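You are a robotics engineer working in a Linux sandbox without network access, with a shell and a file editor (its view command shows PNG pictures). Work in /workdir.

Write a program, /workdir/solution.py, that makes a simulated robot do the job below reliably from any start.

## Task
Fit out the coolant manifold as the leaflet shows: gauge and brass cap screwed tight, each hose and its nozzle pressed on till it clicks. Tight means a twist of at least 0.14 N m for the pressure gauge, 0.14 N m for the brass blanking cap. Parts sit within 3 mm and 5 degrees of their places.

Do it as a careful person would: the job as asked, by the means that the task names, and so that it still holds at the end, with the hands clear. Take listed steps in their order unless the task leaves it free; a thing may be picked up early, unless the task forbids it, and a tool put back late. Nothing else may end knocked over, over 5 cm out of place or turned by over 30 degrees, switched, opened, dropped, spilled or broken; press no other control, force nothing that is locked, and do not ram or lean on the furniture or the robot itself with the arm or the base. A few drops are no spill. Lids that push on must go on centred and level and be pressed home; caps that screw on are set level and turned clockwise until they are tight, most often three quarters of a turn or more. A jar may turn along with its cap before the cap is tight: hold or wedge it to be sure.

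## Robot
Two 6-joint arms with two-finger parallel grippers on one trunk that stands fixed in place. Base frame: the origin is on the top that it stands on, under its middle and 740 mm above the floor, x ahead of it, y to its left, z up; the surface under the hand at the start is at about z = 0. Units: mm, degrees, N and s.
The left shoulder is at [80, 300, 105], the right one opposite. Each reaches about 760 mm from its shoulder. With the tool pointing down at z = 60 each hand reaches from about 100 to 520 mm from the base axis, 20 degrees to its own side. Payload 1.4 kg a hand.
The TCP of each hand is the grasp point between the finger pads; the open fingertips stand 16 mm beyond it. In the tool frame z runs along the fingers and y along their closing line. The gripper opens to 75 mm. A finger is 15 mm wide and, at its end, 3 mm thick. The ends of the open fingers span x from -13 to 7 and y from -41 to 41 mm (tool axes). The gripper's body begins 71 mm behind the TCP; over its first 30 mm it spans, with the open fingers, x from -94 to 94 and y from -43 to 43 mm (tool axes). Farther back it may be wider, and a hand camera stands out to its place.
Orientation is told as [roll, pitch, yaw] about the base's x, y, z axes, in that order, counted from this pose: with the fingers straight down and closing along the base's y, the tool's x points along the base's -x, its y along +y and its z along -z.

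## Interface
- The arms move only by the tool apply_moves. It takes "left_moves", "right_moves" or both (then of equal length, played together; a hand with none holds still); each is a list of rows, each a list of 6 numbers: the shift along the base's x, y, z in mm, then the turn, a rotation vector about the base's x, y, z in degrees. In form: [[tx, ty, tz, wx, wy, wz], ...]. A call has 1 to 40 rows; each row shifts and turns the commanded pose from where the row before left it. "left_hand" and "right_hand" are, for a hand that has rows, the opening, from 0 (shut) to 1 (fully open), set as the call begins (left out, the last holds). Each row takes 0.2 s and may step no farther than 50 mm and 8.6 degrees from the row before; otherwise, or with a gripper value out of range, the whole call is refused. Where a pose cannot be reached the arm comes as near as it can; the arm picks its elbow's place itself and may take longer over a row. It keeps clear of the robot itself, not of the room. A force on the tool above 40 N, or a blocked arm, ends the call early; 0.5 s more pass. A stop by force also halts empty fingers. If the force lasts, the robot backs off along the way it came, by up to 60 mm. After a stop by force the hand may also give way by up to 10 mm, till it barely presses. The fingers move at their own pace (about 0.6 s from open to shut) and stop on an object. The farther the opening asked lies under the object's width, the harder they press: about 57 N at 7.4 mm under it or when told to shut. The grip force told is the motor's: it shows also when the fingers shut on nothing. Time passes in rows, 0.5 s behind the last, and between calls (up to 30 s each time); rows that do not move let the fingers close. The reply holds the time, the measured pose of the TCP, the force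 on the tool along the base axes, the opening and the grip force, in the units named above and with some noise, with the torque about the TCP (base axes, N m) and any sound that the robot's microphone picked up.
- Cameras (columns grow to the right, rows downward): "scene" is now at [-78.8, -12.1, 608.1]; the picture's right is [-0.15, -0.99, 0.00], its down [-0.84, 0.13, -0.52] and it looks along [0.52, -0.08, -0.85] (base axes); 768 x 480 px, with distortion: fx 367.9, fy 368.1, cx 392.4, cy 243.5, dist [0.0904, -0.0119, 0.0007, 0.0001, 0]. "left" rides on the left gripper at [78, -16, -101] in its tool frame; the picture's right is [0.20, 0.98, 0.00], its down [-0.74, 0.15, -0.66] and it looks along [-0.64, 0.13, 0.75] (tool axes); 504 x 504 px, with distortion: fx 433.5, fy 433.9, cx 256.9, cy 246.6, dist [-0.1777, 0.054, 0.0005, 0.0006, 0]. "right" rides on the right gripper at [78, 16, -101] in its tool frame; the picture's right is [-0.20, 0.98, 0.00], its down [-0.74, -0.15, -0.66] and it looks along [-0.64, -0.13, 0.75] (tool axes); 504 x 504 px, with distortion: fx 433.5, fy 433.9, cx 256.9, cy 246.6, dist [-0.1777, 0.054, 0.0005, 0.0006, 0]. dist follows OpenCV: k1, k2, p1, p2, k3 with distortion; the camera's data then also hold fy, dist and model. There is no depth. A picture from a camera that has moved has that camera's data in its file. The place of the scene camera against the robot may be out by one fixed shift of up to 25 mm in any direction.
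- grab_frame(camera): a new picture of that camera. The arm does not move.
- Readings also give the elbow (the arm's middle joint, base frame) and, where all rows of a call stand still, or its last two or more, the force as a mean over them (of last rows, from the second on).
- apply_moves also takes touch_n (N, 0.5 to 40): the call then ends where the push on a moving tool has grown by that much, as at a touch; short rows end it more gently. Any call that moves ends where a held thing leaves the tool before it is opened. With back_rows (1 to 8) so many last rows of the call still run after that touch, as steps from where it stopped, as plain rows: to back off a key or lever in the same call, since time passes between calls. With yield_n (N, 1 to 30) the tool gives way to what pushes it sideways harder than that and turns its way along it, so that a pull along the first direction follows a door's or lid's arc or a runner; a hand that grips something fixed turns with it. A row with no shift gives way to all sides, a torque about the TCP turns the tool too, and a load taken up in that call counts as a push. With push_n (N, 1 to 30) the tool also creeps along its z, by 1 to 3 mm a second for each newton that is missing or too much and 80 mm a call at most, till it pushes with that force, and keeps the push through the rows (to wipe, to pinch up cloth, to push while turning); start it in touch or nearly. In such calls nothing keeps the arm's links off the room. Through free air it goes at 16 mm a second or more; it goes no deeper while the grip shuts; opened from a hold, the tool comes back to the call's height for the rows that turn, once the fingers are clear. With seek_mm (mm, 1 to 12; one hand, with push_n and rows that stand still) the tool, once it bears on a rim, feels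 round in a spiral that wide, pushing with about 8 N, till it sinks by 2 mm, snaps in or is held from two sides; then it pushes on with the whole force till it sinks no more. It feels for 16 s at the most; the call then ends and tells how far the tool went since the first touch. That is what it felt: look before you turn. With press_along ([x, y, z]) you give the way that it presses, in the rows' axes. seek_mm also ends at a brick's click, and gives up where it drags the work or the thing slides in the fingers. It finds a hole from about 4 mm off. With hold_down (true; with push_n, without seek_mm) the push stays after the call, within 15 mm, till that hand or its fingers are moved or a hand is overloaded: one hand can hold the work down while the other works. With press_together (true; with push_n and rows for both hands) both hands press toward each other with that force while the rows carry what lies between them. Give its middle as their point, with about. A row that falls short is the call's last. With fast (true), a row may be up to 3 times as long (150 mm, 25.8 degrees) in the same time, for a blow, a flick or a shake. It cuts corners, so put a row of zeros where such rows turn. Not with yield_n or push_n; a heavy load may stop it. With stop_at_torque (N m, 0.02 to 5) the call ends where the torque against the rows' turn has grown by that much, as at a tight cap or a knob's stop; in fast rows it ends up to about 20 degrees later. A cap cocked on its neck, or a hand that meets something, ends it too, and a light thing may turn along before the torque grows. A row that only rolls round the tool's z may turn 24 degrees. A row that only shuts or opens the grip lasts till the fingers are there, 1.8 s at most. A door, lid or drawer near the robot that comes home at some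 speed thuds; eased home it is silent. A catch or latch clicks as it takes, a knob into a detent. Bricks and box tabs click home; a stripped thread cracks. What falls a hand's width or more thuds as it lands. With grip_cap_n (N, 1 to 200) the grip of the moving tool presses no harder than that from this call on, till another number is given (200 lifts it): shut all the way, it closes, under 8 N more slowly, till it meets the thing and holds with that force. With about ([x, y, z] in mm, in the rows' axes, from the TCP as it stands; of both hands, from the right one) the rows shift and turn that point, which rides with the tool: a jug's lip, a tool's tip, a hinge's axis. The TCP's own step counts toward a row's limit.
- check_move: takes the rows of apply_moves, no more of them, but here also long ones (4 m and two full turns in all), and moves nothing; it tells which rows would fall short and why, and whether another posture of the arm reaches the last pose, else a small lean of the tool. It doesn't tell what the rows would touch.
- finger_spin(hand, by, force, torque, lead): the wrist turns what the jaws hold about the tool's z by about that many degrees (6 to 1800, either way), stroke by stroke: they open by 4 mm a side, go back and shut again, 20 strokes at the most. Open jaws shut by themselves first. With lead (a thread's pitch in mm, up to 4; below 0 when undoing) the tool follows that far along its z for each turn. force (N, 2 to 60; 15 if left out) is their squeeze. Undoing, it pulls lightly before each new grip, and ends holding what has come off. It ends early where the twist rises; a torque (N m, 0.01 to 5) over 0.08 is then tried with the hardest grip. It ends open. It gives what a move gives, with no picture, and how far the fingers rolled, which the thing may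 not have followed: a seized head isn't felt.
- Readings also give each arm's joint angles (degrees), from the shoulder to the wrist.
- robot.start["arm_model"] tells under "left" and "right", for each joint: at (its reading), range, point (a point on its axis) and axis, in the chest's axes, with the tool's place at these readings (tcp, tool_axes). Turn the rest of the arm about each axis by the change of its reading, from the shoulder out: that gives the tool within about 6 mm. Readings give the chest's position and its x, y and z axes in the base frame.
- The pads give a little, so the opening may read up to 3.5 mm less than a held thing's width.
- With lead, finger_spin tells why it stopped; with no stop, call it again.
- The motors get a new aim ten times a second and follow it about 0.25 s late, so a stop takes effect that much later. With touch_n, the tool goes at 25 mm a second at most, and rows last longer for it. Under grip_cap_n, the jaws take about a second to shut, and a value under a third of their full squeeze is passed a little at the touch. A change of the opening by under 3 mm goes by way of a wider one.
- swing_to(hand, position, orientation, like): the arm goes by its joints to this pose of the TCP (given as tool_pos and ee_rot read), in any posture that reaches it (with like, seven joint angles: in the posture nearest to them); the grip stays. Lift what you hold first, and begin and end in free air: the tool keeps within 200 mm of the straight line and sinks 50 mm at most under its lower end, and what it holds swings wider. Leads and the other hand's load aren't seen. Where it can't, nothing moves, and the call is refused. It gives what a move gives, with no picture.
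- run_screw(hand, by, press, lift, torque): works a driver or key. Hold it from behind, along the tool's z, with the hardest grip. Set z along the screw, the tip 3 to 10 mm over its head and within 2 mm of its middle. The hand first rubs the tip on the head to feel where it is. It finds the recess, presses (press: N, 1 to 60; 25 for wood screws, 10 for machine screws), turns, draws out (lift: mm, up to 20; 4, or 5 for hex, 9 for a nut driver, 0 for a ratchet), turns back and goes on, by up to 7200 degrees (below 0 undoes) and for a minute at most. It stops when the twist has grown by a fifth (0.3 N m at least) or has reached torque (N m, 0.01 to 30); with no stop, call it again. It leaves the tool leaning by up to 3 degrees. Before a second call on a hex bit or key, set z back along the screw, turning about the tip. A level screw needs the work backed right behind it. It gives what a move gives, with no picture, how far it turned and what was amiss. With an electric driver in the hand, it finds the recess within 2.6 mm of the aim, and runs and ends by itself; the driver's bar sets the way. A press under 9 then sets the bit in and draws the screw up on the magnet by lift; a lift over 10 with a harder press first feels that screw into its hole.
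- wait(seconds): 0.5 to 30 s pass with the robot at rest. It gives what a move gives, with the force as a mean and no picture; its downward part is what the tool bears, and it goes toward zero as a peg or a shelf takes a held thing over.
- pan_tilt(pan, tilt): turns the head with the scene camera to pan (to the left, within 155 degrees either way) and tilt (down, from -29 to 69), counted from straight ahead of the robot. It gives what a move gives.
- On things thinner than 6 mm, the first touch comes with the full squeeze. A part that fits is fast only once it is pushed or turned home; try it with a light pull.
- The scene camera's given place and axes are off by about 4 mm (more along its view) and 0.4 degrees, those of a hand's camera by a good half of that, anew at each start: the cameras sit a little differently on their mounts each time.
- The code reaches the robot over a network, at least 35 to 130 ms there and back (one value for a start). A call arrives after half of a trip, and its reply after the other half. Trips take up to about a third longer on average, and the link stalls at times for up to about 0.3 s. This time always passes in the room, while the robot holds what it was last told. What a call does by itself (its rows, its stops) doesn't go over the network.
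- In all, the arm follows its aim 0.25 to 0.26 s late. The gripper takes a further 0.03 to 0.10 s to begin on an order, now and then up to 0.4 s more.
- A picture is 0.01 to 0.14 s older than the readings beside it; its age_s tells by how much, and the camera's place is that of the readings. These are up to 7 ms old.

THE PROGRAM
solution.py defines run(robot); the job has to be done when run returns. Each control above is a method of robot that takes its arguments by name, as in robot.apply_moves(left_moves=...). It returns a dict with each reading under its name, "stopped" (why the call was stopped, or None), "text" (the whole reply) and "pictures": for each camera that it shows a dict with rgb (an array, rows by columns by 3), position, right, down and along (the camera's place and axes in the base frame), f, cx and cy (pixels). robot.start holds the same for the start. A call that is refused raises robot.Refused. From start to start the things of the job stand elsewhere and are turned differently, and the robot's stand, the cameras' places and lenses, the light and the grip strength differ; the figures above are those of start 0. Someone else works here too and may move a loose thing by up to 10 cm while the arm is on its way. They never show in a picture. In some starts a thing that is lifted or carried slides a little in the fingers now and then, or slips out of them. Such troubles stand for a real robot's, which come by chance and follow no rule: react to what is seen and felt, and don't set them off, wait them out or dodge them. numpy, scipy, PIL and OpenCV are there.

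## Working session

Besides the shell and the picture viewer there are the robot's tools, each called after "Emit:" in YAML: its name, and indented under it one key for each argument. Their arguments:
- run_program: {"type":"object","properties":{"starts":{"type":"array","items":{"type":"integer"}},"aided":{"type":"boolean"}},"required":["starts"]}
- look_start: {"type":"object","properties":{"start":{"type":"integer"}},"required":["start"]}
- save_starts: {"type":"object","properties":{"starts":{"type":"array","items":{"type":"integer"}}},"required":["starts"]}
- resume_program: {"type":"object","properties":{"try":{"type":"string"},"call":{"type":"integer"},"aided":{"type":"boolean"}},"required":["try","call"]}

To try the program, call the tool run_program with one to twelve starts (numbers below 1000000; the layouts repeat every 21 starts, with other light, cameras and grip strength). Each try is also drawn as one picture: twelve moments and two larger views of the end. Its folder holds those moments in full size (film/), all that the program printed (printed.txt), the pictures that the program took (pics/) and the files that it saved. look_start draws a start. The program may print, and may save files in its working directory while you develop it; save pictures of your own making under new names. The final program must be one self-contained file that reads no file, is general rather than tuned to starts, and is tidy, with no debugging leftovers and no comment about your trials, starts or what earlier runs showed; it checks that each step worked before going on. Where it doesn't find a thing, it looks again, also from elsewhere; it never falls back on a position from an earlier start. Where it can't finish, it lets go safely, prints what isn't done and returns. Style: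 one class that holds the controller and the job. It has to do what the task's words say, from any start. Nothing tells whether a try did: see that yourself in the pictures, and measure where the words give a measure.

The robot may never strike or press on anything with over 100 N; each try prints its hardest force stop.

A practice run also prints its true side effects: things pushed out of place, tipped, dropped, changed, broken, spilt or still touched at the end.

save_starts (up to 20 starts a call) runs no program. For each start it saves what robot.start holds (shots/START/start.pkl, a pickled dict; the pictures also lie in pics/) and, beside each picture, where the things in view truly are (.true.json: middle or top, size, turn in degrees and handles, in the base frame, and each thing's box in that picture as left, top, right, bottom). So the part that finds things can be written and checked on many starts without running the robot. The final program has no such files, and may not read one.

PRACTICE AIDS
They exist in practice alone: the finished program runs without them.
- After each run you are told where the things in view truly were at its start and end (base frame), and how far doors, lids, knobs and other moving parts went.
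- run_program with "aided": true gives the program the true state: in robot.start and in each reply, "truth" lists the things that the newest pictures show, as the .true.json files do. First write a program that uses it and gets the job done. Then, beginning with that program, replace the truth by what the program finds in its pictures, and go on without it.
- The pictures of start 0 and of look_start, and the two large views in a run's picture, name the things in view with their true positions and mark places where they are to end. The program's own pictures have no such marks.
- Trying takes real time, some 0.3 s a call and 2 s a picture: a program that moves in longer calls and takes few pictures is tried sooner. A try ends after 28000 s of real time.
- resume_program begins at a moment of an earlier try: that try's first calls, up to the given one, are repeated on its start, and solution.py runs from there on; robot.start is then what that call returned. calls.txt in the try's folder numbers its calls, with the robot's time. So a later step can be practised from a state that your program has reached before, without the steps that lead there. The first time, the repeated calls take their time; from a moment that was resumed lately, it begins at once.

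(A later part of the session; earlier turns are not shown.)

```bash
cd /workdir && sed -n 420,945p solution.py
```

```text
        mean = normals[i] + normals[i + 1]
        normal *= np.sign((normal * (mean[0] * outward + mean[1] * Z)).sum(1))[:, None]
        rows.append(np.c_[points, tangent, normal])
    for (radius, height), step, normal in zip(profile, along, normals):
        cosine = (radius - normal[1] * (eye[2] - height) / max(normal[0], 1e-6)) / max(length(eye[:2]), 1e-6)
        for angle in bearing + np.arccos(cosine) * np.array([1, -1]) if abs(cosine) < 1 else ():
            outward = np.array([np.cos(angle), np.sin(angle), 0])
            foot = radius * outward + height * Z
            rows.append(line_edge(foot, foot + step[0] * outward + step[1] * Z, normal[0] * outward + normal[1] * Z,
                                  int(length(step) / 2 + 1)))
    rows = np.vstack(rows)
    return rows[~behind_part(part, eye, rows[:, :3] + .3 * rows[:, 6:])[0].any(1)]


def part_edges(part, eye):
    dial = ("light", None, .4, ring_edge(Z * part.height, DIAL_RADIUS, 60))
    if part is FALLEN_GAUGE:
        return [("case", None, .45, part_outline(part, eye))] + [dial] * bool(unit(eye - Z * part.height)[2] > .3)
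    return [dial if part is GAUGE else (part.colour, None, .45, part_outline(part, eye))]


def find_edges(view, pixels, normals, inside, outside, reach):
    """Along each normal: the offset of the strongest step out of the inside colour, and its contrast."""
    offsets = np.arange(-reach - 3, reach + 3.01, .5)
    lines = pixels[:, None] + normals[:, None] * offsets[:, None]

    def before_and_after(name):
        means = ndimage.uniform_filter1d(sample(view.maps[name], lines), 5, axis=1)
        return means[:, 2:-10], means[:, 10:-2]

    contrast = np.subtract(*before_and_after(inside))
    if outside:
        contrast = np.minimum(contrast, before_and_after(outside)[1])
    best = np.argmax(contrast * (1 - .3 * (offsets[6:-6] / reach) ** 2), 1)
    offset, steps = offsets[6 + best], np.arange(-2.5, 2.51, .5)
    for _ in range(2):
        colours = sample(view.rgb, pixels[:, None] + normals[:, None] * (offset[:, None] + steps)[..., None])
        colours -= colours[:, -2:].mean(1, keepdims=True)
        step = colours[:, :2].mean(1, keepdims=True)
        share = np.clip((colours * step).sum(2) / ((step * step).sum(2) + 1e-3), 0, 1)
        slope = np.diff(share, axis=1).clip(max=0) ** 2 + 1e-9
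        offset = offset + np.clip(slope @ (steps[1:] - .25) / slope.sum(1), -1, 1)
    return offset, contrast[np.arange(len(best)), best]


def match_edges(view, groups, in_camera, reach):
    """Model points with the pixel and normal of the edge found for each, and how many were in sight."""
    matches, shown = [np.zeros((0, 7))], 0
    for inside, outside, least, rows in groups:
        pixels, ahead, out = (to_pixels(view, carry(in_camera, rows[:, :3] + .1 * way))
                              for way in (0, rows[:, 3:6], rows[:, 6:]))
        normals = unit(ahead - pixels)[:, ::-1] * [1, -1]
        normals *= np.where(((out - pixels) * normals).sum(1) < 0, -1, 1)[:, None]
        depth = sample(view.depth, pixels[:, None] + 4 * circle(4)[:, :2]).min(1, initial=FAR)
        clear = depth > length(carry(in_camera, rows[:, :3]))
        if clear.any():
            offset, contrast = find_edges(view, pixels[clear], normals[clear], inside, outside, reach)
            found = pixels[clear] + normals[clear] * offset[:, None]
            matches.append(np.c_[rows[clear, :3], found, normals[clear]][contrast > least])
            shown += clear.sum()
    return np.vstack(matches), shown


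def fit_edges(view, edges, in_camera, pose, weight, reaches, start=None, bleed=0.):
    """Moves a pose, held to its first value by weight, till the model's edges lie on the picture's.

    in_camera(pose) places the model in the camera's frame; edges(eye) gives its edge groups.
    All edges together may seem to lie bleed pixels farther out or in than they do.
    """
    prior, pose = pose, pose if start is None else start
    nudges = .01 * np.eye(7, 6, -1)
    for reach in reaches:
        placed = in_camera(pose)
        matches, shown = match_edges(view, edges(inverse(placed)[:3, 3]), placed, reach)
        for _ in range(3):
            pixels = to_pixels(view, carry(in_camera(nudged(pose, nudges)), matches[:, :3]))
            miss = ((pixels - matches[:, 3:5]) * matches[:, 5:]).sum(-1)
            slopes = (miss[1:] - miss[0]) / .01
            trust = 1 / (1 + (miss[0] * 4 / reach) ** 2) / max(reach / 2, 1) ** 2
            weighted = (slopes - (slopes @ trust)[:, None] * bleed ** 2 / (1 + bleed ** 2 * trust.sum())) * trust
            pull = weighted @ miss[0] + weight @ step_between(prior, pose)
            pose = nudged(pose, -np.linalg.solve(weighted @ slopes.T + weight, pull))
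    hits = matches[abs(miss[0]) < 1, 3:5]
    return Bag(pose=pose, weight=weighted @ slopes.T, hits=hits, good=len(hits), share=len(hits) / max(shown, 1))


def coverage(fit):
    """How much edge a fit explains; points that crowd together count once."""
    return len(np.unique((fit.hits / 4).round(), axis=0))


def loosened(weight, spread):
    """The weight of a measurement that has this much more scatter."""
    return weight @ np.linalg.inv(np.eye(6) + np.diag(np.square(spread)) @ weight)


def aim_at_manifold(view, span):
    """The camera's pose, turned by up to span pixels so that the manifold's colours fall into place."""
    along = np.arange(-115, 116, 10.)
    clues = [([[x, y, z] for y in along for x, z in ((-14, 30), (14, 30), (-19, 5))], "brass", 1),
             ([[x, spigot[1] + y, 37] for spigot in SPIGOTS for x in (-5, 0, 5) for y in (-5, 0, 5)], "orange", 2),
             ([[x, y, z] for y in along for x, z in ((27, 30), (-27, 0))], "brass", -1),
             ([[x, y, 30] for x in (-10, 0, 10) for y in (-130, 130)], "brass", -2)]
    steps = np.linspace(-span, span, 41)
    shifts = np.stack(np.meshgrid(steps, steps), -1).reshape(-1, 1, 2)
    tried = []
    for roll in np.linspace(-1, 1, 5) * span / 16:
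        pose = view.pose @ frame(turn(roll * Z))
        scores = sum(gain * sample(view.maps[name], to_pixels(view, carry(inverse(pose), points)) + shifts).sum(1)
                     for points, name, gain in clues)
        right, down = np.degrees(shifts[scores.argmax(), 0] / view.lens[0, 0])
        tried.append((scores.max(), pose @ frame(turn([down, -right, 0]))))
    return max(tried, key=lambda entry: entry[0])[1]


def find_manifold(view):
    """The manifold's pose in a scene picture: three orange spigots in a row on a brass bar; or None."""
    labels, count = ndimage.label(view.maps["orange"] > .5)
    if count < 3:
        return None
    spots = at_height(view, np.array(ndimage.center_of_mass(labels > 0, labels, range(1, count + 1)))[:, ::-1], 38)
    best, best_share = None, .45
    for i, j in np.argwhere(abs(length(spots[:, None] - spots) - 84) < 10):
        middle, along = (spots[i] + spots[j]) / 2 * [1, 1, 0], unit(spots[i] - spots[j])
        pose = frame(np.c_[np.cross(along, Z), along, Z], middle)
        if length(spots - middle - 38 * Z).min() < 8 and carry(inverse(pose), [view.pose[:3, 3]])[0, 0] < 0:
            top = carry(pose, [[x, y, 30] for x in (-14, 14) for y in range(-115, 116, 10)])
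            share = sample(view.maps["brass"], project(view, top)).mean()
            if share > best_share:
                best, best_share = pose, share
    return best



# ---------------------------------------------------------------- solid shapes, as balls (x, y, z, radius)

FINGER = [(14, -6, 3), (8, -12, 4), (0, -19, 5), (-9, -28, 6), (-19, -37, 8), (-30, -46, 12), (-42, -62, 18), (-54, -86, 22)]
FINGERTIP, PINCH = 15.5, np.array([-1.5, 0, 9])
TRUNK = np.array([[0, 0, 0, 48], [0, 0, 40, 40]] + [[10 - z / 4, 0, z, 25] for z in range(70, 640, 35)])


def ball_chain(start, end, radius, count):
    centres = start[..., None, :] + (end - start)[..., None, :] * np.linspace(0, 1, count)[:, None]
    return np.concatenate([centres, np.full(centres.shape[:-1] + (1,), radius)], -1)


def moved(pose, balls):
    centres = carry(pose, balls[..., :3])
    return np.concatenate([centres, np.broadcast_to(balls[..., 3:], centres.shape[:-1] + (1,))], -1)


def hand_balls(arm, opening):
    """The fingers at this opening, the gripper's body and the camera, in the tool's frame."""
    fingers = [(x, side * (opening + thick) / 2, z, thick / 2) for z, rear, thick in FINGER for side in (-1, 1)
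               for x in np.linspace(rear + 1, 6.5 - thick / 2, 2 + int(-rear / max(thick, 8)))]
    plate = [(x, y, -75, 13) for x in np.linspace(-85, -5, 6) for y in (-26, -9, 9, 26)]
    motor = [(-44, 0, z, 31) for z in (-105, -135, -165)]
    lens = arm.mount[:3, 3] - 12 * arm.mount[:3, 2]
    bracket = ball_chain(np.array([-10., 0, -118]), lens * [1, 1, 0] - 122 * Z, 13, 5)
    return np.vstack([fingers, plate, motor, bracket, np.r_[lens, 22]])


def part_balls(part):
    heights = np.linspace(6, part.height - 6, int(part.height / 10) + 1)
    rings = [(*(max(part.radius - 8.5, 0) * way + z * Z), 8) for z in heights for way in circle(6 if part.radius > 9 else 1)]
    return np.array(rings)


def link_balls(arm, joints):
    """Foot, upper arm, forearm, wrist and the motor that stands out from it, in the frame of the arm's root."""
    shoulder, elbow, wrist, swivel = np.moveaxis(forward(arm, joints)[1], -2, 0)
    across = turn(joints[..., :1] * Z) @ Y
    outward = np.cross(unit(swivel - wrist), across)
    return np.concatenate([ball_chain(0 * shoulder - 50 * Z, 0 * shoulder + 30 * Z, 48, 3),
                           ball_chain(shoulder, elbow, 42, 7), ball_chain(elbow, wrist, 42, 6),
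                           ball_chain(wrist - 25 * across, wrist + 25 * across, 40, 2),
                           ball_chain(swivel, swivel + 80 * outward, 39, 3)], -2)


def ball_gap(some, others):
    apart = ((some[..., :3] ** 2).sum(-1)[..., None] + (others[..., :3] ** 2).sum(-1)[..., None, :]
             - 2 * some[..., :3] @ np.swapaxes(others[..., :3], -1, -2))
    return (np.sqrt(abs(apart)) - some[..., 3:] - others[..., None, :, 3]).min((-1, -2))


def prism_gap(across, balls, height):
    """Gaps of balls to a prism that stands on z = 0, given their centres' level distance from it."""
    along = abs(balls[..., 2] - height / 2) - height / 2
    outside = np.hypot(np.maximum(across, 0), np.maximum(along, 0))
    return (outside + np.minimum(np.maximum(across, along), 0) - balls[..., 3]).min(-1)


def block_gap(balls, middle, half, height):
    over = abs(balls[..., :2] - middle) - half
    return prism_gap(np.minimum(over.max(-1), 0) + length(np.maximum(over, 0)), balls, height)


def own_gap(hand, links):
    """How far the hand is from where the robot will not bring it, by its arm's foot plate and upper arm."""
    upper = links[..., 3:10, :] * [1, 1, 1, 0] + np.outer([51, 36, 27, 18, 9, 0, 0], [0, 0, 0, 1])
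    return np.minimum(ball_gap(hand, upper.astype(hand.dtype)), block_gap(hand + [0, 0, 64, 0], 0, (17, 85), 46) - 23)


def part_gap(balls, thing):
    """A thing that is only guessed at gets a wider berth, and a hose the height of the longest."""
    local = moved(inverse(thing.pose).astype(balls.dtype), balls)
    part = LONG_HOSE if thing.part.colour == "blue" and thing.stands and not thing.sure else thing.part
    return prism_gap(length(local[..., :2]) - part.radius, local, part.height) - 8 * (not thing.sure)


# ---------------------------------------------------------------- the map of the bench

CELL = 4.
MAP_CORNER = np.array([-700., -800])
MAP_CELLS = np.stack(np.meshgrid(np.arange(300), np.arange(400)), -1) * CELL + MAP_CORNER
LOW, BULKY, FOREIGN, TALL = 10., 95., 110., 280.
WORKPLACE = 370.  # what stands farther from the manifold than this is most likely no part of the job


def distance_map(region):
    """Signed distance in mm from a region of the map."""
    outside, inside = (cv2.distanceTransform(side.astype(np.uint8), cv2.DIST_L2, 5) for side in (~region, region))
    return (np.clip(outside - inside, -200, 200) * CELL - np.where(region, -CELL, CELL) / 2).astype(np.float32)


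def bulk_maps(covered, unseen):
    """Distance maps by height: whatever covers the bench is taken to be tall if it is wide or foreign."""
    inside = distance_map(distance_map(distance_map(covered) < 6) < -6)

    def wider_than(radius, spread):
        return distance_map(inside < -radius) < radius * spread

    bulky, tall = (wider_than(radius, 1.4) & wider_than(32, 1.1) for radius in (41, 85))
    foreign = (inside < -6) & (length(MAP_CELLS) > WORKPLACE)
    return {BULKY: distance_map(bulky | unseen), FOREIGN: distance_map(foreign), TALL: distance_map(tall)}


def slant_map(bulky, paper):
    """How far the leaflet behind the manifold leans back for each mm of height; 0 where it is not in the way."""
    behind = MAP_CELLS[..., 0] > 0
    front = np.cumsum((bulky < 0) & behind, 1)
    rows = ndimage.median_filter((paper & (front > 0) & (front < 25)).sum(1), 15) > 10
    return (ndimage.uniform_filter1d(.5 * ndimage.minimum_filter1d(rows, 13), 9)[:, None] * behind).astype(np.float32)


def on_map(distances, points):
    return sample(distances, (points[..., :2] - MAP_CORNER) / CELL)


# ---------------------------------------------------------------- finding parts

FAMILIES = {"dial": [GAUGE], "case": [FALLEN_GAUGE], "metal": [CAP],
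            "orange": [NEEDLE, SHOWER, WIDE], "blue": [LONG_HOSE, MEDIUM_HOSE, SHORT_HOSE]}
HIDDEN = -.125
STANDING, LEANING = np.array([5, 5, 1.5, .7, .7, .7]), np.array([5, 5, 3, 15, 15, 15])


def manifold_mask(view, blocks):
    """The pixels that these blocks of the manifold take up, with a margin for their blurred edge."""
    mask = np.zeros(view.depth.shape, np.uint8)
    for middle, half, height in blocks:
        corners = np.array([(*(middle + np.multiply(half, (x, y))), z) for x in (-1, 1) for y in (-1, 1) for z in (0, height)])
        if carry(inverse(view.pose), corners)[:, 2].min() > 10:
            cv2.fillConvexPoly(mask, cv2.convexHull(project(view, corners).round().astype(np.int32)), 1)
    return cv2.dilate(mask, np.ones((3, 3))) > 0


def evidence_for(view, family):
    """From 1 where the family's colour shows to -1 where it does not; near 0 where that tells nothing."""
    colour = np.minimum(2.5 * cv2.GaussianBlur(view.maps[family], (0, 0), .6) - 1, 1)
    behind = manifold_mask(view, MANIFOLD_BLOCKS)
    alike = {"blue": False, "orange": manifold_mask(view, SPIGOT_BLOCKS)}.get(family, behind)
    return np.where((view.depth < FAR) | alike | behind & (colour < 0), HIDDEN, colour).astype(np.float32)


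def middle_of(thing):
    return carry(thing.pose, [Z * thing.part.height / 2])[0]


def has_fallen(thing):
    return thing.pose[2, 2] < .9


def apart(thing, other):
    """Level distance of two things of one colour; endless if their colours differ."""
    return length((middle_of(thing) - middle_of(other))[:2]) if thing.part.colour == other.part.colour else np.inf


def is_nut(thing, others):
    """Whether what looks like the cap is just the brass nut of the fallen gauge."""
    return thing.part is CAP and any(other.sure and other.part is FALLEN_GAUGE
                                     and length((middle_of(thing) - middle_of(other))[:2]) < 30 for other in others)


def agree(new, old):
    """Whether two close looks show the same, and the earlier one was sure or came from another side."""
    return (new.part is old.part and min(new.score, old.score) > 1.25 and new.pose[:3, 2] @ old.pose[:3, 2] > .96
            and length(middle_of(new) - middle_of(old)) < 5 and (old.sure or angle_between(new.sight, old.sight) > 25))


def rests(part):
    """The ways in which a part may rest: its rotation and the height of its middle. The cap may also be propped up."""
    half = part.height / 2
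    tilts = [tilt for tilt in np.flatnonzero(np.bincount(part.falls_to) > 25) if tilt] + [30] * (part is CAP)
    ways = [(np.eye(3), half + .4 * LOW)] * (part is not FALLEN_GAUGE)
    for tilt in tilts:
        count = (24 if half > 20 else 12) if tilt < 180 else int(part is not CAP and part is not GAUGE)
        ways += [(turn(yaw * Z) @ turn(tilt * Y), part.foot[tilt] + half * np.cos(np.radians(tilt)))
                 for yaw in np.linspace(0, 360, count, endpoint=False)]
    return ways


def silhouette(view, part, pose, scale):
    """The part as a small mask, and the pixel of that mask's corner. A gauge's dial and case count against each other."""
    profile = part.profile[2:] if part is GAUGE else part.profile
    rings = project(view, carry(pose, profile[:, None, :1] * circle(16) + profile[:, None, 1:] * Z)) * scale
    corner = np.floor(rings.min((0, 1))).astype(int) - 4
    width, height = np.minimum(np.ceil(rings.max((0, 1))).astype(int) + 5 - corner, 400)
    mask, (body, dial) = np.zeros((3 * height, 3 * width), np.float32), (-.4, 1) if part is GAUGE else (1, -.4)
    faces = [(band, body) for band in np.concatenate([rings[:-1], rings[1:]], 1)]
    if part.colour == "white" and carry(inverse(pose), [view.pose[:3, 3]])[0, 2] > part.height:
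        faces.append((project(view, carry(pose, DIAL_RADIUS * circle(16) + part.height * Z)) * scale, dial))
    for pixels, value in faces:
        cv2.fillConvexPoly(mask, cv2.convexHull(np.round(3 * (pixels - corner) + 1).astype(np.int32)), value)
    return cv2.resize(mask, (width, height), interpolation=cv2.INTER_AREA), corner


def patch(image, corner, shape):
    return cv2.warpAffine(image, np.c_[np.eye(2), -corner], shape[::-1], flags=cv2.INTER_NEAREST)


def rim_of(mask):
    return cv2.dilate(mask, np.ones((5, 5))) - cv2.dilate(mask, np.ones((2, 2)))


def slide_template(view, evidence, seed, part, rest, scale):
    """Puts a resting part where, covering the seed pixel, it explains the most of the evidence."""
    rotation, height = rest
    pixel, stands = seed / scale, abs(rotation[2, 2]) > .99
    for _ in range(2):
        pose = frame(rotation, at_height(view, pixel, height)[0] - rotation @ Z * part.height / 2)
        mask, corner = silhouette(view, part, pose, scale)
        size = np.array(mask.shape[::-1])
        sums = cv2.matchTemplate(patch(evidence, seed - size + 1, tuple(2 * size[::-1] - 1)), mask, cv2.TM_CCORR)
        sums[mask[::-1, ::-1] < .3] = -1e6
        _, gain, _, best = cv2.minMaxLoc(sums)
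        shift = seed - size + 1 + best - corner
        pixel = pixel + shift / scale
    pose = frame(rotation, at_height(view, pixel, height)[0] - rotation @ Z * part.height / 2)
    return Bag(part=part, pose=pose, stands=stands, gain=gain * (1 if stands else .9), share=0, looks=[])


def grade(view, evidence, thing, scale):
    """Notes how much evidence a placed part explains, how well it is filled and how free its rim is."""
    mask, corner = silhouette(view, thing.part, thing.pose, scale)
    face, rim = mask.clip(0), (-mask).clip(0) if thing.part is GAUGE else rim_of(mask.clip(0))
    seen = patch(evidence, corner, mask.shape)
    shown = (seen != 0) & (seen != HIDDEN)
    thing.gain, thing.shown = (seen * mask).sum(), (face * shown).sum() / max(face.sum(), 1)
    thing.fill, spill = ((seen * area * shown).sum() / max((area * shown).sum(), 1) for area in (face, rim))
    thing.match = (thing.fill - spill) / 2
    return cv2.dilate(face, np.ones((3, 3))) > .1, corner


def fit_part(view, part, pose, spread, reaches=(8, 5, 3, 2, 2)):
    """Fits a part's outline; it turns about its middle."""
    middle, camera = frame(position=Z * part.height / 2), inverse(view.pose)
    fit = fit_edges(view, lambda eye: part_edges(part, eye), lambda tried: camera @ tried @ inverse(middle),
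                    pose @ middle, np.diag(np.array(spread, float) ** -2), reaches, bleed=.3)
    fit.pose = fit.pose @ inverse(middle)
    return fit


def fit_resting(view, thing, reaches=(8, 5, 3, 2, 2)):
    """Fits a loose part. One that stands is put on the bench or on a board, by its size and the ground round it."""
    part, pose = thing.part, thing.pose
    if thing.stands:
        thing.pose = fit_part(view, part, pose, (20, 20, 10, .5, .5, .5), reaches).pose
        middle, eye = middle_of(thing), view.pose[:3, 3]
        foot = middle - Z * part.height / 2
        ground = project(view, foot + (part.radius + 6) * circle(24)[circle(24) @ (eye - foot) > 0])
        level = LOW * (foot[2] + 14 * (.45 - sample(view.maps["bench"], ground, .45).mean()) > LOW / 2)
        pose = shifted(thing.pose, (middle - eye) * (level - foot[2]) / min(middle[2] - eye[2], -40))
        reaches = (4, 3, 2, 2)
    fit = fit_part(view, part, pose, STANDING if thing.stands else LEANING, reaches)
    thing.pose, thing.share = fit.pose, fit.share


def orient_cap(view, thing):
    """The cap's outline is the same either way up, so it is turned over if its dark bore is at the wrong end."""
    facing = -unit(thing.sight) @ thing.pose[:3, 2]
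    rings = np.array([5, 9.3])[:, None, None] * circle(24) + Z * CAP.height * (facing > 0)
    inner, outer = sample(view.maps["light"], project(view, carry(thing.pose, rings)))
    if (np.median(outer - inner) > .12) == (facing > 0):
        thing.pose = thing.pose @ frame(turn(180 * X), Z * CAP.height)
    thing.sure = thing.sure and abs(facing) > .3


def clarity(thing):
    """How plainly a fitted part shows. A full outline will do alone, as colours fade in the hand's shadow."""
    return max(thing.share + thing.match, 1.5 * thing.share)


def merit(thing, known, close):
    """How well a placed part explains a patch of colour; less if it lies, or is known to be elsewhere."""
    elsewhere = any(old.sure and old.part is thing.part and apart(old, thing) > 45 for old in known)
    return thing.gain * (1 + thing.share) * (1 if thing.stands else .85 if close else .7) * (.85 if elsewhere else 1)


def find_parts(view, family, wanted, allowed, close, known=()):
    """Parts of one colour, the plainest first. In close pictures their outlines are fitted as well."""
    scale = .5 if close else 1
    evidence = cv2.resize(evidence_for(view, family), None, fx=scale, fy=scale, interpolation=cv2.INTER_AREA)
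    blur = 5 * scale * view.lens[0, 0] * max(-view.pose[2, 2], .5) / view.pose[2, 3] * (2 if wanted[0].colour == "white" else 1)
    rows, columns = np.indices(evidence.shape)
    open_pixels = allowed[(rows / scale / 4).astype(int), (columns / scale / 4).astype(int)]
    found, untried = [], np.ones_like(open_pixels)
    for _ in range(10):
        left = np.maximum(evidence, 0) * open_pixels
        peaks = (cv2.GaussianBlur(left, (0, 0), blur) - cv2.GaussianBlur(left, (0, 0), 3 * blur)) * untried * (left > 0)
        _, peak, _, seed = cv2.minMaxLoc(peaks)
        if peak < .08:
            break
        tried = sorted((slide_template(view, evidence, np.array(seed), part, rest, scale)
                        for part in wanted for rest in rests(part)), key=lambda thing: -thing.gain)[:5]
        for thing in tried:
            if close:
                fit_resting(view, thing)
            grade(view, evidence, thing, scale)
        best = max(tried, key=lambda thing: merit(thing, known, close))
        rival = max((merit(thing, known, close) for thing in tried if thing.part is not best.part), default=0)
        untried &= np.hypot(columns - seed[0], rows - seed[1]) > 3 * blur
        vague = best.shown <= .75 * (best.part is FALLEN_GAUGE) or close and best.part.colour == "white" and best.share < .5
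        if best.match > .55 and not vague:
            mask, corner = grade(view, evidence, best, scale)
            evidence[patch(mask.astype(np.uint8), -corner, evidence.shape) > 0] = HIDDEN
            best.score, best.sight = best.share + best.match, middle_of(best) - view.pose[:3, 3]
            best.sure = (best.score > (1.3 if family in ("metal", "case") else 1.52) and best.shown > .7
                         and merit(best, known, close) > 1.1 * rival
                         and in_sight(view, carry(best.pose, np.outer([0, best.part.height + 5], Z)), 350).all())
            if close and best.part is CAP:
                orient_cap(view, best)
            if best.part is GAUGE and not best.stands:
                best.part, best.sure = FALLEN_GAUGE, best.sure and has_fallen(best) and best.score > 1.7
            found.append(best)
    return found


# ---------------------------------------------------------------- the job

PARKED = np.array([0., -30, -5, 45, 0, 0])
DRAWN_IN = np.array([0., -25, 5, 84, 0, 0])
STILL, DOWN = np.zeros((40, 6)), [0, 0, -1]
TURNS = np.arange(0., 360, 10)
BARRED = 100.
SHUT = 1.5  # fingers no wider apart than this hold nothing
LEANS = np.vstack([0 * Z, *(angle * circle(angle // 2 + 2) for angle in range(8, 41, 8))])
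SLIPS = np.array([[x, 0, z, 0, tilt, 0.] for x, z, tilt in
                  ((0, 0, 0), (0, 6, 0), (0, -5, 0), (5, 3, 0), (-5, 0, 0), (0, 0, 10), (0, 0, -10))])
TIGHT = .42  # N m: the 0.14 that is asked for, with room for the friction in the reading


class Setback(Exception):
    """A step did not work out; the part is looked for and tried again."""


def tool_rotation(heading, tilt, spin=0.):
    """Fingers tilted from straight down towards a heading, the camera on the low side unless spun."""
    heading, tilt, spin = (np.asarray(angle, float)[..., None] for angle in (heading, tilt, spin))
    return turn(heading * Z) @ turn(-tilt * Y) @ turn(spin * Z) @ TOOL_DOWN


def opening_for(part):
    return 2 * part.radius + 18


def seeking(attempt):
    """After two misses, the tool feels round for the seat, ever wider."""
    return {"seek_mm": 3 * attempt - 1} if attempt > 1 else {}


def seated(part):
    return Bag(part=part, pose=frame(position=part.seat), stands=True, sure=True)


def standing(part, place):
    return Bag(part=part, pose=frame(position=place), stands=True, sure=True, looks=[], score=1.5, match=.75, sight=-Z)


def resting_pose(part, rotation, spot):
    """The part turned like this, touching the bench, with its middle over a spot."""
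    axis = rotation[..., 2]
    foot = part.foot[angle_between(axis, Z).round().astype(int)]
    return frame(rotation, spot - axis * [1, 1, 0] * part.height / 2 + foot[..., None] * Z)


def lying(part, pose):
    return Bag(**{**vars(standing(part, Z)), "pose": pose, "stands": False})


def best_first(options, cost):
    """The options that are not barred, the cheapest first."""
    return options[np.argsort(cost)[:(cost < BARRED).sum()]]


def lifted(tool):
    return shifted(tool @ frame(position=-25 * Z), 15 * Z)


def raised(tool):
    return shifted(tool, 35 * Z)


def standoff(part, grip):
    """How far back from a grip the fingertips are well clear of the part."""
    return 32 + np.clip(part.height - grip[..., 2, 3], 0, 35) * abs(grip[..., 2, 2])


def way_in(part, pose, grip, away):
    """The tool's poses on its way to a grip on a part, and then away with the part."""
    tool, back = pose @ grip, standoff(part, grip)[..., None] * Z
    return np.stack([tool @ frame(position=-share * back) for share in (1, .6, .25, 0)] + [away(tool)], -3)


class Job:
    def __init__(self, robot):
```

```bash
cd /workdir && sed -n 945,1450p solution.py
```

```text
    def __init__(self, robot):
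        self.robot, self.reading = robot, robot.start
        self.random = np.random.default_rng(0)
        self.arms = [make_arm(robot.start, side) for side in ("left", "right")]
        self.main = None
        self.scene_stand = None
        self.covered, self.strewn, self.bare, self.paper, self.seen = np.zeros((5, *MAP_CELLS.shape[:2]), bool)
        self.clutter, self.slant = {}, None
        self.loose, self.fitted = [], []
        self.failed_grips, self.failed_searches = [], []
        self.head = np.array(robot.start["head pan, tilt"], float)
        self.troubles = Setback, robot.Refused, ValueError, IndexError, cv2.error

    # ------------------------------------------------------------ readings

    def joints(self, arm):
        return backward(arm, inverse(arm.root) @ read_pose(self.reading, arm.side))

    def tool(self, arm):
        return true_tool(arm, self.joints(arm), arm.calibration)

    def opening(self, arm):
        return self.reading[arm.side + "_opening"]

    def holds(self, arm):
        return bool(arm.held) and self.opening(arm) > SHUT

    def force(self, arm):
        return arm.stand[:3, :3] @ self.reading[arm.side + "_contact_force"]

    def is_fitted(self, part):
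        return any(thing.part.name == part.name for thing in self.fitted)

    def other(self, arm):
        return self.arms[arm is self.arms[0]]

    # ------------------------------------------------------------ room

    def hand(self, arm):
        """The hand and what it holds, in the tool's frame."""
        balls = hand_balls(arm, self.opening(arm))
        return np.vstack([balls, moved(arm.held.pose, part_balls(arm.held.part))]) if arm.held else balls

    def links(self, arm):
        return moved(placed_root(arm), link_balls(arm, self.joints(arm)))

    def body(self, arm):
        return np.vstack([self.links(arm), moved(self.tool(arm), self.hand(arm))])

    def trunk(self, arm):
        return moved(placed_root(arm) @ inverse(arm.root), TRUNK)

    def things_gaps(self, low, high):
        """The gaps to clutter that may be harmless, to the bench, and to each other thing.

        The balls that are only among the high ones are not checked against low things.
        """
        doubtful = [prism_gap(on_map(self.clutter[height], low), low, height) for height in (LOW, FOREIGN)]
        gaps = [np.minimum(*doubtful), (high[..., 2] - high[..., 3]).min(-1)]
        feet = high[..., :2] - (high[..., 2].clip(0, 240) * on_map(self.slant, high))[..., None] * [1, 0]
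        gaps += [prism_gap(on_map(self.clutter[height], feet), high, height) for height in (BULKY, TALL)]
        gaps += [np.min([block_gap(low, *block) for block in MANIFOLD_BLOCKS], 0)]
        return gaps + [part_gap(high, thing) for thing in self.loose + self.fitted]

    def gaps(self, arm, joints, hand):
        """For each posture: the gaps to all things, and to the robot itself."""
        links = link_balls(arm, joints).astype(np.float32)
        own = own_gap(moved(forward(arm, joints)[0], hand).astype(np.float32), links)
        hand = moved(true_tool(arm, joints, arm.calibration), hand).astype(np.float32)
        both = np.concatenate([hand, moved(placed_root(arm), links[..., 5:, :]).astype(np.float32)], -2)
        others = np.vstack([self.trunk(arm), self.links(self.other(arm))]).astype(np.float32)
        return np.stack(self.things_gaps(hand, both) + [own + 8, ball_gap(both[..., ::2, :], others) - 5], -1)

    # ------------------------------------------------------------ moving

    def act(self, arm, rows, opening=None, **options):
        """Plays rows, in calls of at most 40, till they end or one is stopped."""
        if opening is not None:
            options[arm.side + "_hand"] = float(np.clip(opening / 75, 0, 1))
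        for first in range(0, len(rows), 40):
            options[arm.side + "_moves"] = np.round(rows[first:first + 40], 3).tolist()
            self.reading = self.robot.apply_moves(**options)
            on, off = (self.reading["text"].partition("heard:")[2].rfind(sound) for sound in ("snap", "pop"))
            if arm.held and on != off:
                arm.held.clicked = on > off
            if self.reading["stopped"]:
                break
        return self.reading["stopped"]

    def rows_along(self, arm, path, pace=35., count=None):
        """Even rows from where the arm is through a path of joint angles."""
        path = np.vstack([self.joints(arm), path])
        fine = np.linspace(path[:-1], path[1:], 12, axis=1).reshape(-1, 6)
        poses = forward(arm, fine)[0]
        steps = step_between(poses[:-1], poses[1:])
        done = np.r_[0, np.cumsum(np.maximum(length(steps[:, :3]), 5 * length(steps[:, 3:])))]
        marks = np.linspace(0, done[-1], (count or int(done[-1] / pace) + 1) + 1)
        poses = forward(arm, np.stack([np.interp(marks, done, column) for column in fine.T], -1))[0]
        return step_between(poses[:-1], poses[1:])

    def is_allowed(self, arm, path):
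        rows = self.rows_along(arm, path, count=40)
        return "short" not in self.robot.check_move(**{arm.side + "_moves": rows.tolist()})["text"]

    def ranked_paths(self, arm, vias, goal):
        """Joint paths by pairs of postures and their costs, the cheapest first: short, clear, and low with a part in hand."""
        start, hand = self.joints(arm), self.hand(arm)
        least = np.minimum(self.gaps(arm, np.array([start, goal]), hand).min(0) - 2, 15)
        vias = vias[(joint_room(arm, vias) > 3).all(1) & (link_ends(arm, vias)[..., 3].real > 60).all(1)]
        corners = np.concatenate([np.tile(start, (len(vias), 1, 1)), vias, np.tile(goal, (len(vias), 1, 1))], 1)
        paths = np.linspace(corners[:, :-1], corners[:, 1:], 12, axis=2).reshape(len(corners), 36, 6)
        gaps = self.gaps(arm, paths, hand)
        dread = 20 * (ramp(gaps, 50, 0) ** 3).sum(-1) + bool(arm.held) * true_tool(arm, paths, arm.calibration)[..., 2, 3] / 30
        clash = np.maximum(least - gaps, 0)[..., 1:].max(1).sum(1)
        cost = (abs(np.diff(paths, axis=1)).max(-1) * (1 + dread[:, 1:])).sum(1) + 1e4 * (clash > 0) + 100 * clash
        return corners[np.argsort(cost), 1:], np.sort(cost)

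    def route(self, arm, goal, onward):
        """The best of some raised joint paths that keeps well clear of everything; or None."""
        start = self.joints(arm)
        for spread in (.6, 1.3):
            lift = self.random.normal([0, -18, -12, 0, 0, 0], [7, 12, 14, 14, 6, 6], (40, 2, 6)) * spread
            lift[::2, 1] = lift[::2, 0]
            lift[:8] *= np.linspace(0, .5, 8)[:, None, None]
            vias = start + (goal - start) * np.sort(self.random.uniform(0, 1, (40, 2, 1)), 1) + lift
            paths, cost = self.ranked_paths(arm, vias, goal)
            for scatter in (4, 3, 2) if arm.held and len(paths) else ():
                vias = np.tile(paths[:8, :2], (5, 1, 1))
                vias[8:] += self.random.normal(0, scatter, vias[8:].shape)
                paths, cost = self.ranked_paths(arm, vias, goal)
            for path in paths[cost < 1e4][:3]:
                if self.is_allowed(arm, np.vstack([path, onward])):
                    return path
        return None

    def travel(self, arm, goals):
        """Goes to the first of these postures that can be reached, and tells which that was.

        A goal may list further postures, which the arm must then be able to go on to.
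        """
        for index, goal in enumerate(goals[:12]):
            goal = np.atleast_2d(goal)
            path = self.route(arm, goal[0], goal[1:])
            if path is not None:
                if self.act(arm, np.vstack([self.rows_along(arm, path, 20 if arm.held else 35), STILL[:2]])):
                    raise Setback("the move was stopped: " + self.reading["stopped"])
                return index
        raise Setback("no free way")

    def glide(self, arm, pose, pace=20., still=0, **options):
        """Moves the tool straight to a pose."""
        start = self.tool(arm)
        path = joints_for(arm, nudged(start, step_between(start, pose) * np.linspace(.2, 1, 5)[:, None]))
        if joint_room(arm, path).min() < -20:
            raise Setback("out of reach")
        return self.act(arm, np.vstack([self.rows_along(arm, path, pace), np.zeros((still, 6))]), **options)

    def settle(self, arm, pose, within=.7):
        """The soft arm stops short of its aim, so the rest is asked for again, with less insistence each time."""
        for slack in (1, 1.2, 1.5, 2, 2.5):
            if length(step_between(self.tool(arm), pose) * [1, 1, 1, .5, .5, .5]) < within * slack:
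                return
            if self.glide(arm, pose) or length(self.force(arm)) > 15:
                break
        if length(step_between(self.tool(arm), pose)) > 5:
            raise Setback("the hand does not get to its place")

    def park(self, arm, heading=0):
        posture = PARKED + heading * np.eye(6)[0]
        if abs(self.joints(arm) - posture).max() > 10:
            self.travel(arm, [posture] * 4)

    # ------------------------------------------------------------ looking

    def veil_known(self, view, things, but=None):
        """Marks what the robot and these parts hide."""
        balls = [moved(thing.pose, part_balls(thing.part)) for thing in things if thing.sure and thing is not but]
        veil(view, np.vstack([view.robot, *balls]) + [0, 0, 0, 1])

    def turn_head(self, angles):
        if abs(angles - self.reading["head pan, tilt"]).max() > 2:
            self.reading = self.robot.pan_tilt(pan=float(angles[0]), tilt=float(angles[1]))

    def scene_view(self):
        picture = self.robot.grab_frame(camera="scene")["pictures"]["scene"]
        told = read_camera(picture)
        view = make_view(picture, told)
        first = self.scene_stand is None
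        if first:
            manifold = find_manifold(view)
            if manifold is None:
                return None
            self.scene_stand = inverse(manifold)
        view.pose = self.scene_stand @ told
        if first:
            weight = np.diag(np.array([20, 20, 15, .3, .3, 2]) ** -2.)
            view.pose = fit_edges(view, manifold_edges, inverse, view.pose, weight, (5, 3, 2, 2)).pose
            self.scene_stand = view.pose @ inverse(told)
            manifold = inverse(self.scene_stand)
            manifold = frame(turn(turn_of(manifold[:3, :3]) * Z), manifold[:3, 3] * [1, 1, 0])
            for arm in self.arms:
                arm.stand = inverse(manifold) @ arm.root
            self.main = min(self.arms, key=lambda arm: length(arm.stand[:2, 3]))
        view.robot = np.vstack([*map(self.body, self.arms), self.trunk(self.main)]) + [0, 0, 0, 12]
        return view

    def map_bench(self, view, close=False):
        """Notes what covers the bench, but for the job's parts. Close views only mend the map of low things."""
        self.veil_known(view, self.fitted)
        view.depth[manifold_mask(view, MANIFOLD_BLOCKS)] = 0
        cells = np.concatenate([MAP_CELLS, 0 * MAP_CELLS[..., :1]], -1)
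        pixels = project(view, cells)
        depth = sample(view.depth, pixels, -FAR)
        shown, covered = depth > .99 * FAR, sample(view.maps["bench"], pixels) < .3
        own = sample(cv2.dilate(view.maps["blue"] + view.maps["warm"], np.ones((5, 5))), pixels) > .3
        if close:
            shown &= length(cells - view.pose[:3, 3] - 190 * view.pose[:3, 2]) < 170
        else:
            self.bare |= shown & ~covered
            self.covered = np.where(shown, covered & ~(self.bare & own), self.covered) & (abs(MAP_CELLS) > [45, 145]).any(-1)
            self.paper |= shown & (sample(view.maps["white"], pixels) > .4)
            self.seen |= depth >= 0
            self.clutter = bulk_maps(self.covered, ~self.seen)
            self.slant = slant_map(self.clutter[BULKY], self.paper)
        self.strewn = np.where(shown, covered & ~own, self.strewn)
        self.clutter[LOW] = distance_map(cv2.medianBlur(self.strewn.astype(np.uint8), 3) > 0)

    def parts_in(self, view, close):
        """The loose parts that a picture shows clear of the manifold and the clutter."""
        self.veil_known(view, self.fitted)
        floor = floor_of(view, 15)
        room = np.min([on_map(self.clutter[height], floor) for height in (BULKY, TALL)], 0)
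        allowed = (room > -8) & (length(floor - view.pose[:3, 3]) < (420 if close else 1100))
        found = []
        for family, parts in FAMILIES.items():
            upright = any(thing.sure and thing.part is GAUGE for thing in self.loose + found)
            parts = [part for part in parts if not self.is_fitted(part) and not (upright and part is FALLEN_GAUGE)]
            if parts:
                new = find_parts(view, family, parts, allowed, close, self.loose)
                found += [thing for thing in new if all(apart(thing, old) > 30 for old in found if old.stands)]
        return found

    def hand_view(self, arm):
        """A picture from the hand, placed by the manifold where enough of that shows."""
        picture = self.robot.grab_frame(camera=arm.side)["pictures"][arm.side]
        joints = backward(arm, inverse(arm.root) @ read_camera(picture) @ inverse(arm.mount))
        pose, slopes = camera_slopes(arm, joints, arm.calibration)
        view = make_view(picture, pose)
        own = self.hand(arm)
        view.robot = moved(pose @ inverse(true_mount(arm, arm.calibration)), own)
        self.veil_known(view, self.fitted + self.loose)
        doubt = slopes @ arm.doubt @ slopes.T + np.diag(PICTURE_SPREAD ** 2)
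        span = min(100, 8 * np.sqrt(doubt[:3, :3].trace() / 4 + doubt[3:, 3:].trace() * 4))
        reaches, start = ((12, 8, 5, 3, 2, 2), aim_at_manifold(view, span)) if span > 20 else ((6, 4, 3, 2, 2), None)
        fit = fit_edges(view, manifold_edges, inverse, pose, np.linalg.inv(doubt), reaches, start)
        view.placed = fit.good > (60 if arm.sights else 130) and fit.share > (.45 if arm.sights else .6)
        if view.placed:
            arm.sights.append((joints, fit.pose, loosened(2 * fit.weight, PICTURE_SPREAD)))
            calibrate(arm, 3)
            view.pose = fit.pose
        view.tool = view.pose @ inverse(true_mount(arm, arm.calibration))
        view.robot = np.vstack([moved(view.tool, own), self.links(self.other(arm))[:10]])
        view.drift = view.tool @ inverse(self.tool(arm))
        return view

    def viewpoints(self, arm, target, nearest, farthest, room=30):
        """Clear postures that show a point beside the fingers, with their lines of sight."""
        *angles, distance = self.random.uniform([-180, -30, -45, nearest], [180, 50, 45, farthest], (3000, 4)).T
        rotation = tool_rotation(*angles)
        sight = rotation @ unit(arm.mount[:3, 2] + .35 * Z) * distance[:, None]
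        joints = joints_for(arm, frame(rotation, target - sight - rotation @ arm.mount[:3, 3]))
        usable = np.flatnonzero((joint_room(arm, joints) > 5) & (sight[:, 2] < -.4 * distance))[:500]
        usable = usable[self.gaps(arm, joints[usable], self.hand(arm)).min(-1) > room]
        return joints[usable], sight[usable]

    def learn_arm(self, arm):
        """Calibrates an arm by looking at the manifold: first as a whole, then from the most telling places."""
        for attempt in range(12):
            if len(arm.sights) >= 6:
                return
            self.park(self.other(arm))
            target = np.array([0, self.random.uniform(-40, 40) * bool(arm.sights), 30])
            joints, sight = self.viewpoints(arm, target, *((190, 260, 30) if arm.sights else (320, 380, 50)))
            if not len(joints):
                continue
            cost = angle_between(sight, np.array([.65, 0, -.75])) + self.random.uniform(0, 5 * attempt + 1, len(sight))
            if arm.sights:
                slopes = camera_slopes(arm, joints, arm.calibration)[1] / PICTURE_SPREAD[:, None]
                gain = np.linalg.slogdet(np.eye(6) + slopes @ arm.doubt @ slopes.transpose(0, 2, 1))[1]
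                cost = np.maximum(cost - 20 - 10 * len(arm.sights), 0) / 3 - gain
            with suppress(Setback):
                self.travel(arm, joints[np.argsort(cost)])
                self.hand_view(arm)
        if len(arm.sights) < 3:
            raise Setback(f"the {arm.side} hand's camera does not find the manifold")

    def begin(self):
        """Lifts the arms out of the way, finds the manifold and calibrates the arm that is nearer to it."""
        for arm in self.arms:
            drawn_in = DRAWN_IN + self.joints(arm) * [1, 0, 0, 0, 0, 0]
            self.act(arm, self.rows_along(arm, [drawn_in, PARKED]), opening=50)
        for self.head in [self.head, *np.array([[pan, 55.] for pan in (-30, 30, 0, -60, 60)])]:
            self.turn_head(self.head)
            view = self.scene_view()
            if view:
                self.map_bench(view)
                self.learn_arm(self.main)
                return True
        raise Setback("the manifold is not in sight")

    # ------------------------------------------------------------ keeping track of the loose parts

    def known(self, part):
        return next((thing for thing in self.loose if thing.sure and thing.part.name == part.name), None)

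    def forget(self, *things):
        self.loose = [thing for thing in self.loose if not any(thing is gone for gone in things)]

    def note(self, found):
        """Takes in what a picture showed. A colour whose parts are all known leaves no room for guesses."""
        for new in sorted(found, key=lambda thing: -thing.score):
            rival = self.known(new.part)
            if new.sure and rival and apart(new, rival) > 25:
                min(new, rival, key=lambda thing: thing.score).sure = False
            near = [old for old in self.loose
                    if apart(new, old) < (15 if old.sure and new.sure and old is not rival else 25)]
            if all(new.sure and (old is rival or not old.sure or old.score < new.score) for old in near):
                new.looks = max([new.looks] + [old.looks for old in near], key=len)
                self.forget(*near)
                self.loose.append(new)
        self.forget(*(thing for thing in self.loose if is_nut(thing, self.loose)))
        for parts in FAMILIES.values():
            if all(self.known(part) or self.is_fitted(part) for part in parts):
                self.forget(*(old for old in self.loose if not old.sure and old.part.colour == parts[0].colour))

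    def survey(self, heading=0, pan=0):
        """Looks over the bench from the head. A part that is not where it was is no longer sure."""
        self.park(self.other(self.main))
        self.park(self.main, heading)
        self.turn_head(self.head + [pan, 0])
        view = self.scene_view()
        self.map_bench(view)
        found = self.parts_in(view, False)
        view.depth[manifold_mask(view, MANIFOLD_BLOCKS)] = 0
        for thing in self.loose:
            thing.looks = thing.looks * (not thing.sure)
            if thing.sure and in_sight(view, middle_of(thing) + 15 * circle(4)).all():
                thing.sure = any(apart(thing, new) < 30 for new in found)
        self.note(found)

    def look_at(self, point, earlier=(), towards=None):
        """Takes a close look at a point, past the things round it, and from a new side or the one asked for."""
        for arm, back in product((self.main, self.other(self.main)), (0, 70)):
            joints, sight = self.viewpoints(arm, point, 180 + back, 260 + back)
            if len(joints):
                break
        else:
            raise Setback("no hand can look there")
        self.park(self.other(arm))
        if not arm.sights:
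            self.learn_arm(arm)
            return self.look_at(point, earlier, towards)
        side = unit(sight * [1, 1, 0])
        cost = 6 * abs(unit(sight)[:, 2] + .72) + length(joints - self.joints(arm)) / 150
        cost += sum(3 * ramp(angle_between(side, before), 70, 0) for before in earlier)
        cost += 0 if towards is None else angle_between(side, towards) / 5
        blockers = [middle_of(thing) for thing in self.loose + self.fitted] + [[0, y, 0] for y in range(-120, 121, 40)]
        for offset in (np.array(blockers) - point) * [1, 1, 0]:
            cost += 2 * ramp(length(np.cross(side, offset)), 35, 15) * (20 < length(offset) < 85)
        order = np.argsort(cost)
        side = side[order[self.travel(arm, joints[order])]]
        view = self.hand_view(arm)
        self.map_bench(view, True)
        view.side, view.found = side, self.parts_in(view, True)
        for new in view.found:
            new.sure = new.sure or any(agree(new, old) for old in self.loose)
        return view

    def inspect(self, thing):
        """Looks at a thing closely; it is forgotten if nothing like it shows there."""
        earlier, thing.looks = thing.looks, thing.looks + [Z]
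        view = self.look_at(middle_of(thing), earlier)
        alike = [new for new in view.found if apart(new, thing) < 45]
        if alike or in_sight(view, middle_of(thing)[None]).all():
            self.forget(thing)
        for new in alike:
            new.looks = earlier + [view.side]
        self.note(view.found)

    def hiding_places(self):
        """Where a part may be that the head does not see: by the arm's foot, behind the manifold, anywhere."""
        by_foot = sorted(self.main.stand[:3, 3] * [1, 1, 0] + 110 * circle(5), key=length)
        rest = [(x, y, 0) for x in (-80, 160, -200) for y in (-100, 100, -240, 240)]
        return np.array([*by_foot[:3], *((50, y, 0) for y in (-140, 0, 140)), *by_foot[3:], *rest]) + 15 * Z

    def search_seat(self, part):
        """A part that slipped from the fingers may have stayed on its seat, where it is not yet fast."""
        if not part.base or self.is_fitted(part.base):
            views = [self.look_at(part.seat + 15 * Z, towards=turn(angle * Z) @ X) for angle in (30, -30)]
            share, pose = self.presence(seated(part), views)
            if share > .6:
                self.loose.append(standing(part, part.seat))
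                self.loose[-1].pose, self.loose[-1].stands, self.loose[-1].looks = shifted(pose, 4 * Z), False, [Z]

    def search_at(self, place):
        self.note(self.look_at(place).found)

    def locate(self, part):
        """Finds a part, and has a fresh close look at it and at whatever is only guessed at nearby."""
        self.survey()
        places = [(self.search_at, place) for place in self.hiding_places()]
        searches = [(self.survey, 50), (self.survey, -50), *places[:6], (self.search_seat, part),
                    (self.survey, 0, 45), (self.survey, 0, -45), *places[6:]]
        reach = WORKPLACE - 30
        for _ in range(60):
            thing = self.known(part)
            if thing:
                ends = np.array([middle_of(thing), part.seat])[:, :2]
                doubts = [other for other in self.loose if not other.looks and (
                    other is thing or not other.sure and length(ends - middle_of(other)[:2]).min() < 110)]
                if not doubts:
                    return thing
            else:
                doubts = [guess for guess in self.loose if not guess.sure and guess.part.colour == part.colour
                          and len(guess.looks) < 3 and length(middle_of(guess)) < reach]
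            with suppress(Setback):
                if doubts:
                    self.inspect(min(doubts, key=lambda it: (len(it.looks), it.part is not part, -it.match)))
                elif searches:
                    search, *arguments = searches.pop(0)
                    reach += 10
                    search(*arguments)
                else:
                    break
        self.failed_searches.append(part.name)
        raise Setback("it is not to be found")

    # ------------------------------------------------------------ choosing how to take and to put

    def strain(self, arm, poses, opening, tips=True):
        """What each series of tool poses costs in closeness to things and to the joints' ends."""
        joints, hand = joints_for(arm, poses), hand_balls(arm, opening) * [1, 1, 1, 1.15]
        room = joint_room(arm, joints).min(-1)
        cost = np.full(room.shape, np.inf)
        usable = (room > 3) & (abs(np.diff(joints, axis=-2)) < 60).all((-1, -2))
        if usable.any():
            gaps = self.gaps(arm, joints[usable], hand[tips | (hand[:, 2] < -15)]).min(-2)
            clash = np.maximum(.5 - gaps[:, 1:], 0).sum(-1)
            cost[usable] = (12 * ramp(gaps[:, 0], 5, -5) ** 2 + 3 * ramp(gaps[:, 1], 5, 0) ** 2
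                            + 12 * (ramp(gaps[:, 2:], 16, 0) ** 3).sum(-1) + 3 * ramp(room[usable], 20, 0) ** 2
                            + BARRED * (clash > 0) + 4 * clash)
            sight = moved(poses[usable][:, 3], ball_chain(arm.mount[:3, 3], PINCH, 6, 12)[2:9])
            blind = [part_gap(sight, thing) for thing in self.loose + self.fitted] + [block_gap(sight, *MANIFOLD_BLOCKS[0])]
            cost[usable] += 4 * ramp(np.array(blind), 6, -4).sum(0)
        return cost

    def takings(self, arm, thing, leans, heights):
        """Grips on a part and their costs: the best of each side and lean, narrowed down in a few rounds."""
        part, tilt = thing.part, angle_between(thing.pose[:3, 2], Z)
        low, high = np.array([[-200, leans[0], heights[0], -4], [200, leans[1], heights[1], 4]])
        tried = self.random.uniform(low, high, (6000, 4))
        for spread in (1, .5, 0):
            heading, lean, height, short = tried.T
            short = np.maximum(short, 0)
            grips = frame(tool_rotation(heading, lean), np.outer(height, Z)) @ frame(position=-PINCH - np.outer(short, Z))
            tools = thing.pose @ grips
            likely = np.flatnonzero((tools[:, 2, 2] < -.45) & (abs(tools[:, 2, 1]) < .5)
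                                    & (joint_room(arm, joints_for(arm, tools)) > 3))[:400]
            cost = (((lean - 28 * (not part.threaded)) / 22) ** 2).clip(max=6) + .3 * short + 40 * tools[:, 2, 1] ** 2
            cost += part.threaded * (tilt > 25) * np.maximum(abs(lean) - tilt + 45, 0) / 3
            cost += sum(12 * (length(step_between(failed, tools)) < 30) for failed in self.failed_grips)
            cost = cost[likely] + self.strain(arm, way_in(part, thing.pose, grips[likely], lifted), opening_for(part))
            order = np.argsort(cost)
            kinds = np.round(tried[likely[order], :2] / [25, 12])
            order = order[np.sort(np.unique(kinds, axis=0, return_index=True)[1])[:40]]
            if not spread or not len(order):
                break
            tried = np.tile(tried[likely[order]], (20, 1))
            tried[len(order):] += self.random.normal(0, spread, tried[len(order):].shape) * [8, 5, 3, 2]
            tried = tried.clip(low, high)
        order = order[cost[order] < BARRED]
        return grips[likely[order]], cost[order]

    def seatings(self, arm, part, grips):
        """The part's poses on its seat, and what each of them costs with each grip."""
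        poses = frame(turn(np.outer(TURNS, Z)), part.seat)
        return poses, self.strain(arm, way_in(part, poses, grips[:, None], raised), opening_for(part))

    def restings(self, arm, part, grip, berth, most=6):
        """Poses, at the most promising tilts, in which the part may be let go on a berth; cheapest if it will stand."""
        tilts = np.arange(-180, 180, 6)
        rotations = turn(np.outer(tilts, unit(grip[:3, 1] * [1, 1, 0])))
        rest = part.falls_to[abs(tilts)]
        tipping = np.where(rest > 0, 45, np.sum(part.falls_to == 0))
        cost = 14 * ((abs(tilts) - rest) / tipping) ** 2 + berth.detour * (rest > 0) + 30 * (rest > 170)
        usable = ((rotations @ grip[:3, 2])[:, 2] < -.33) & (part.falls_to[(abs(tilts) * 1.15).clip(max=180).astype(int)] == rest)
        chosen = best_first(np.arange(len(tilts)), cost + BARRED * ~usable)[:most]
        poses = resting_pose(part, turn(np.outer(TURNS[::2], Z)) @ rotations[chosen, None], berth.spot)
        askew = (1 - unit(poses[..., :3, 2] * [1, 1, 0]) @ berth.along) * (rest[chosen, None] > 0)
        cost = cost[chosen, None] + 25 * askew + self.strain(arm, way_in(part, poses, grip, raised), opening_for(part))
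        return poses.reshape(-1, 4, 4), cost.ravel()

    def stroke(self, arm, part, grip):
        """The longest clear clockwise turn of the hand over the part's nipple, as its first and last angle."""
        free = self.seatings(arm, part, grip[None])[1][0] < 9
        runs = np.array([np.cumprod(np.roll(free, -i)).sum() for i in range(len(free))])
```

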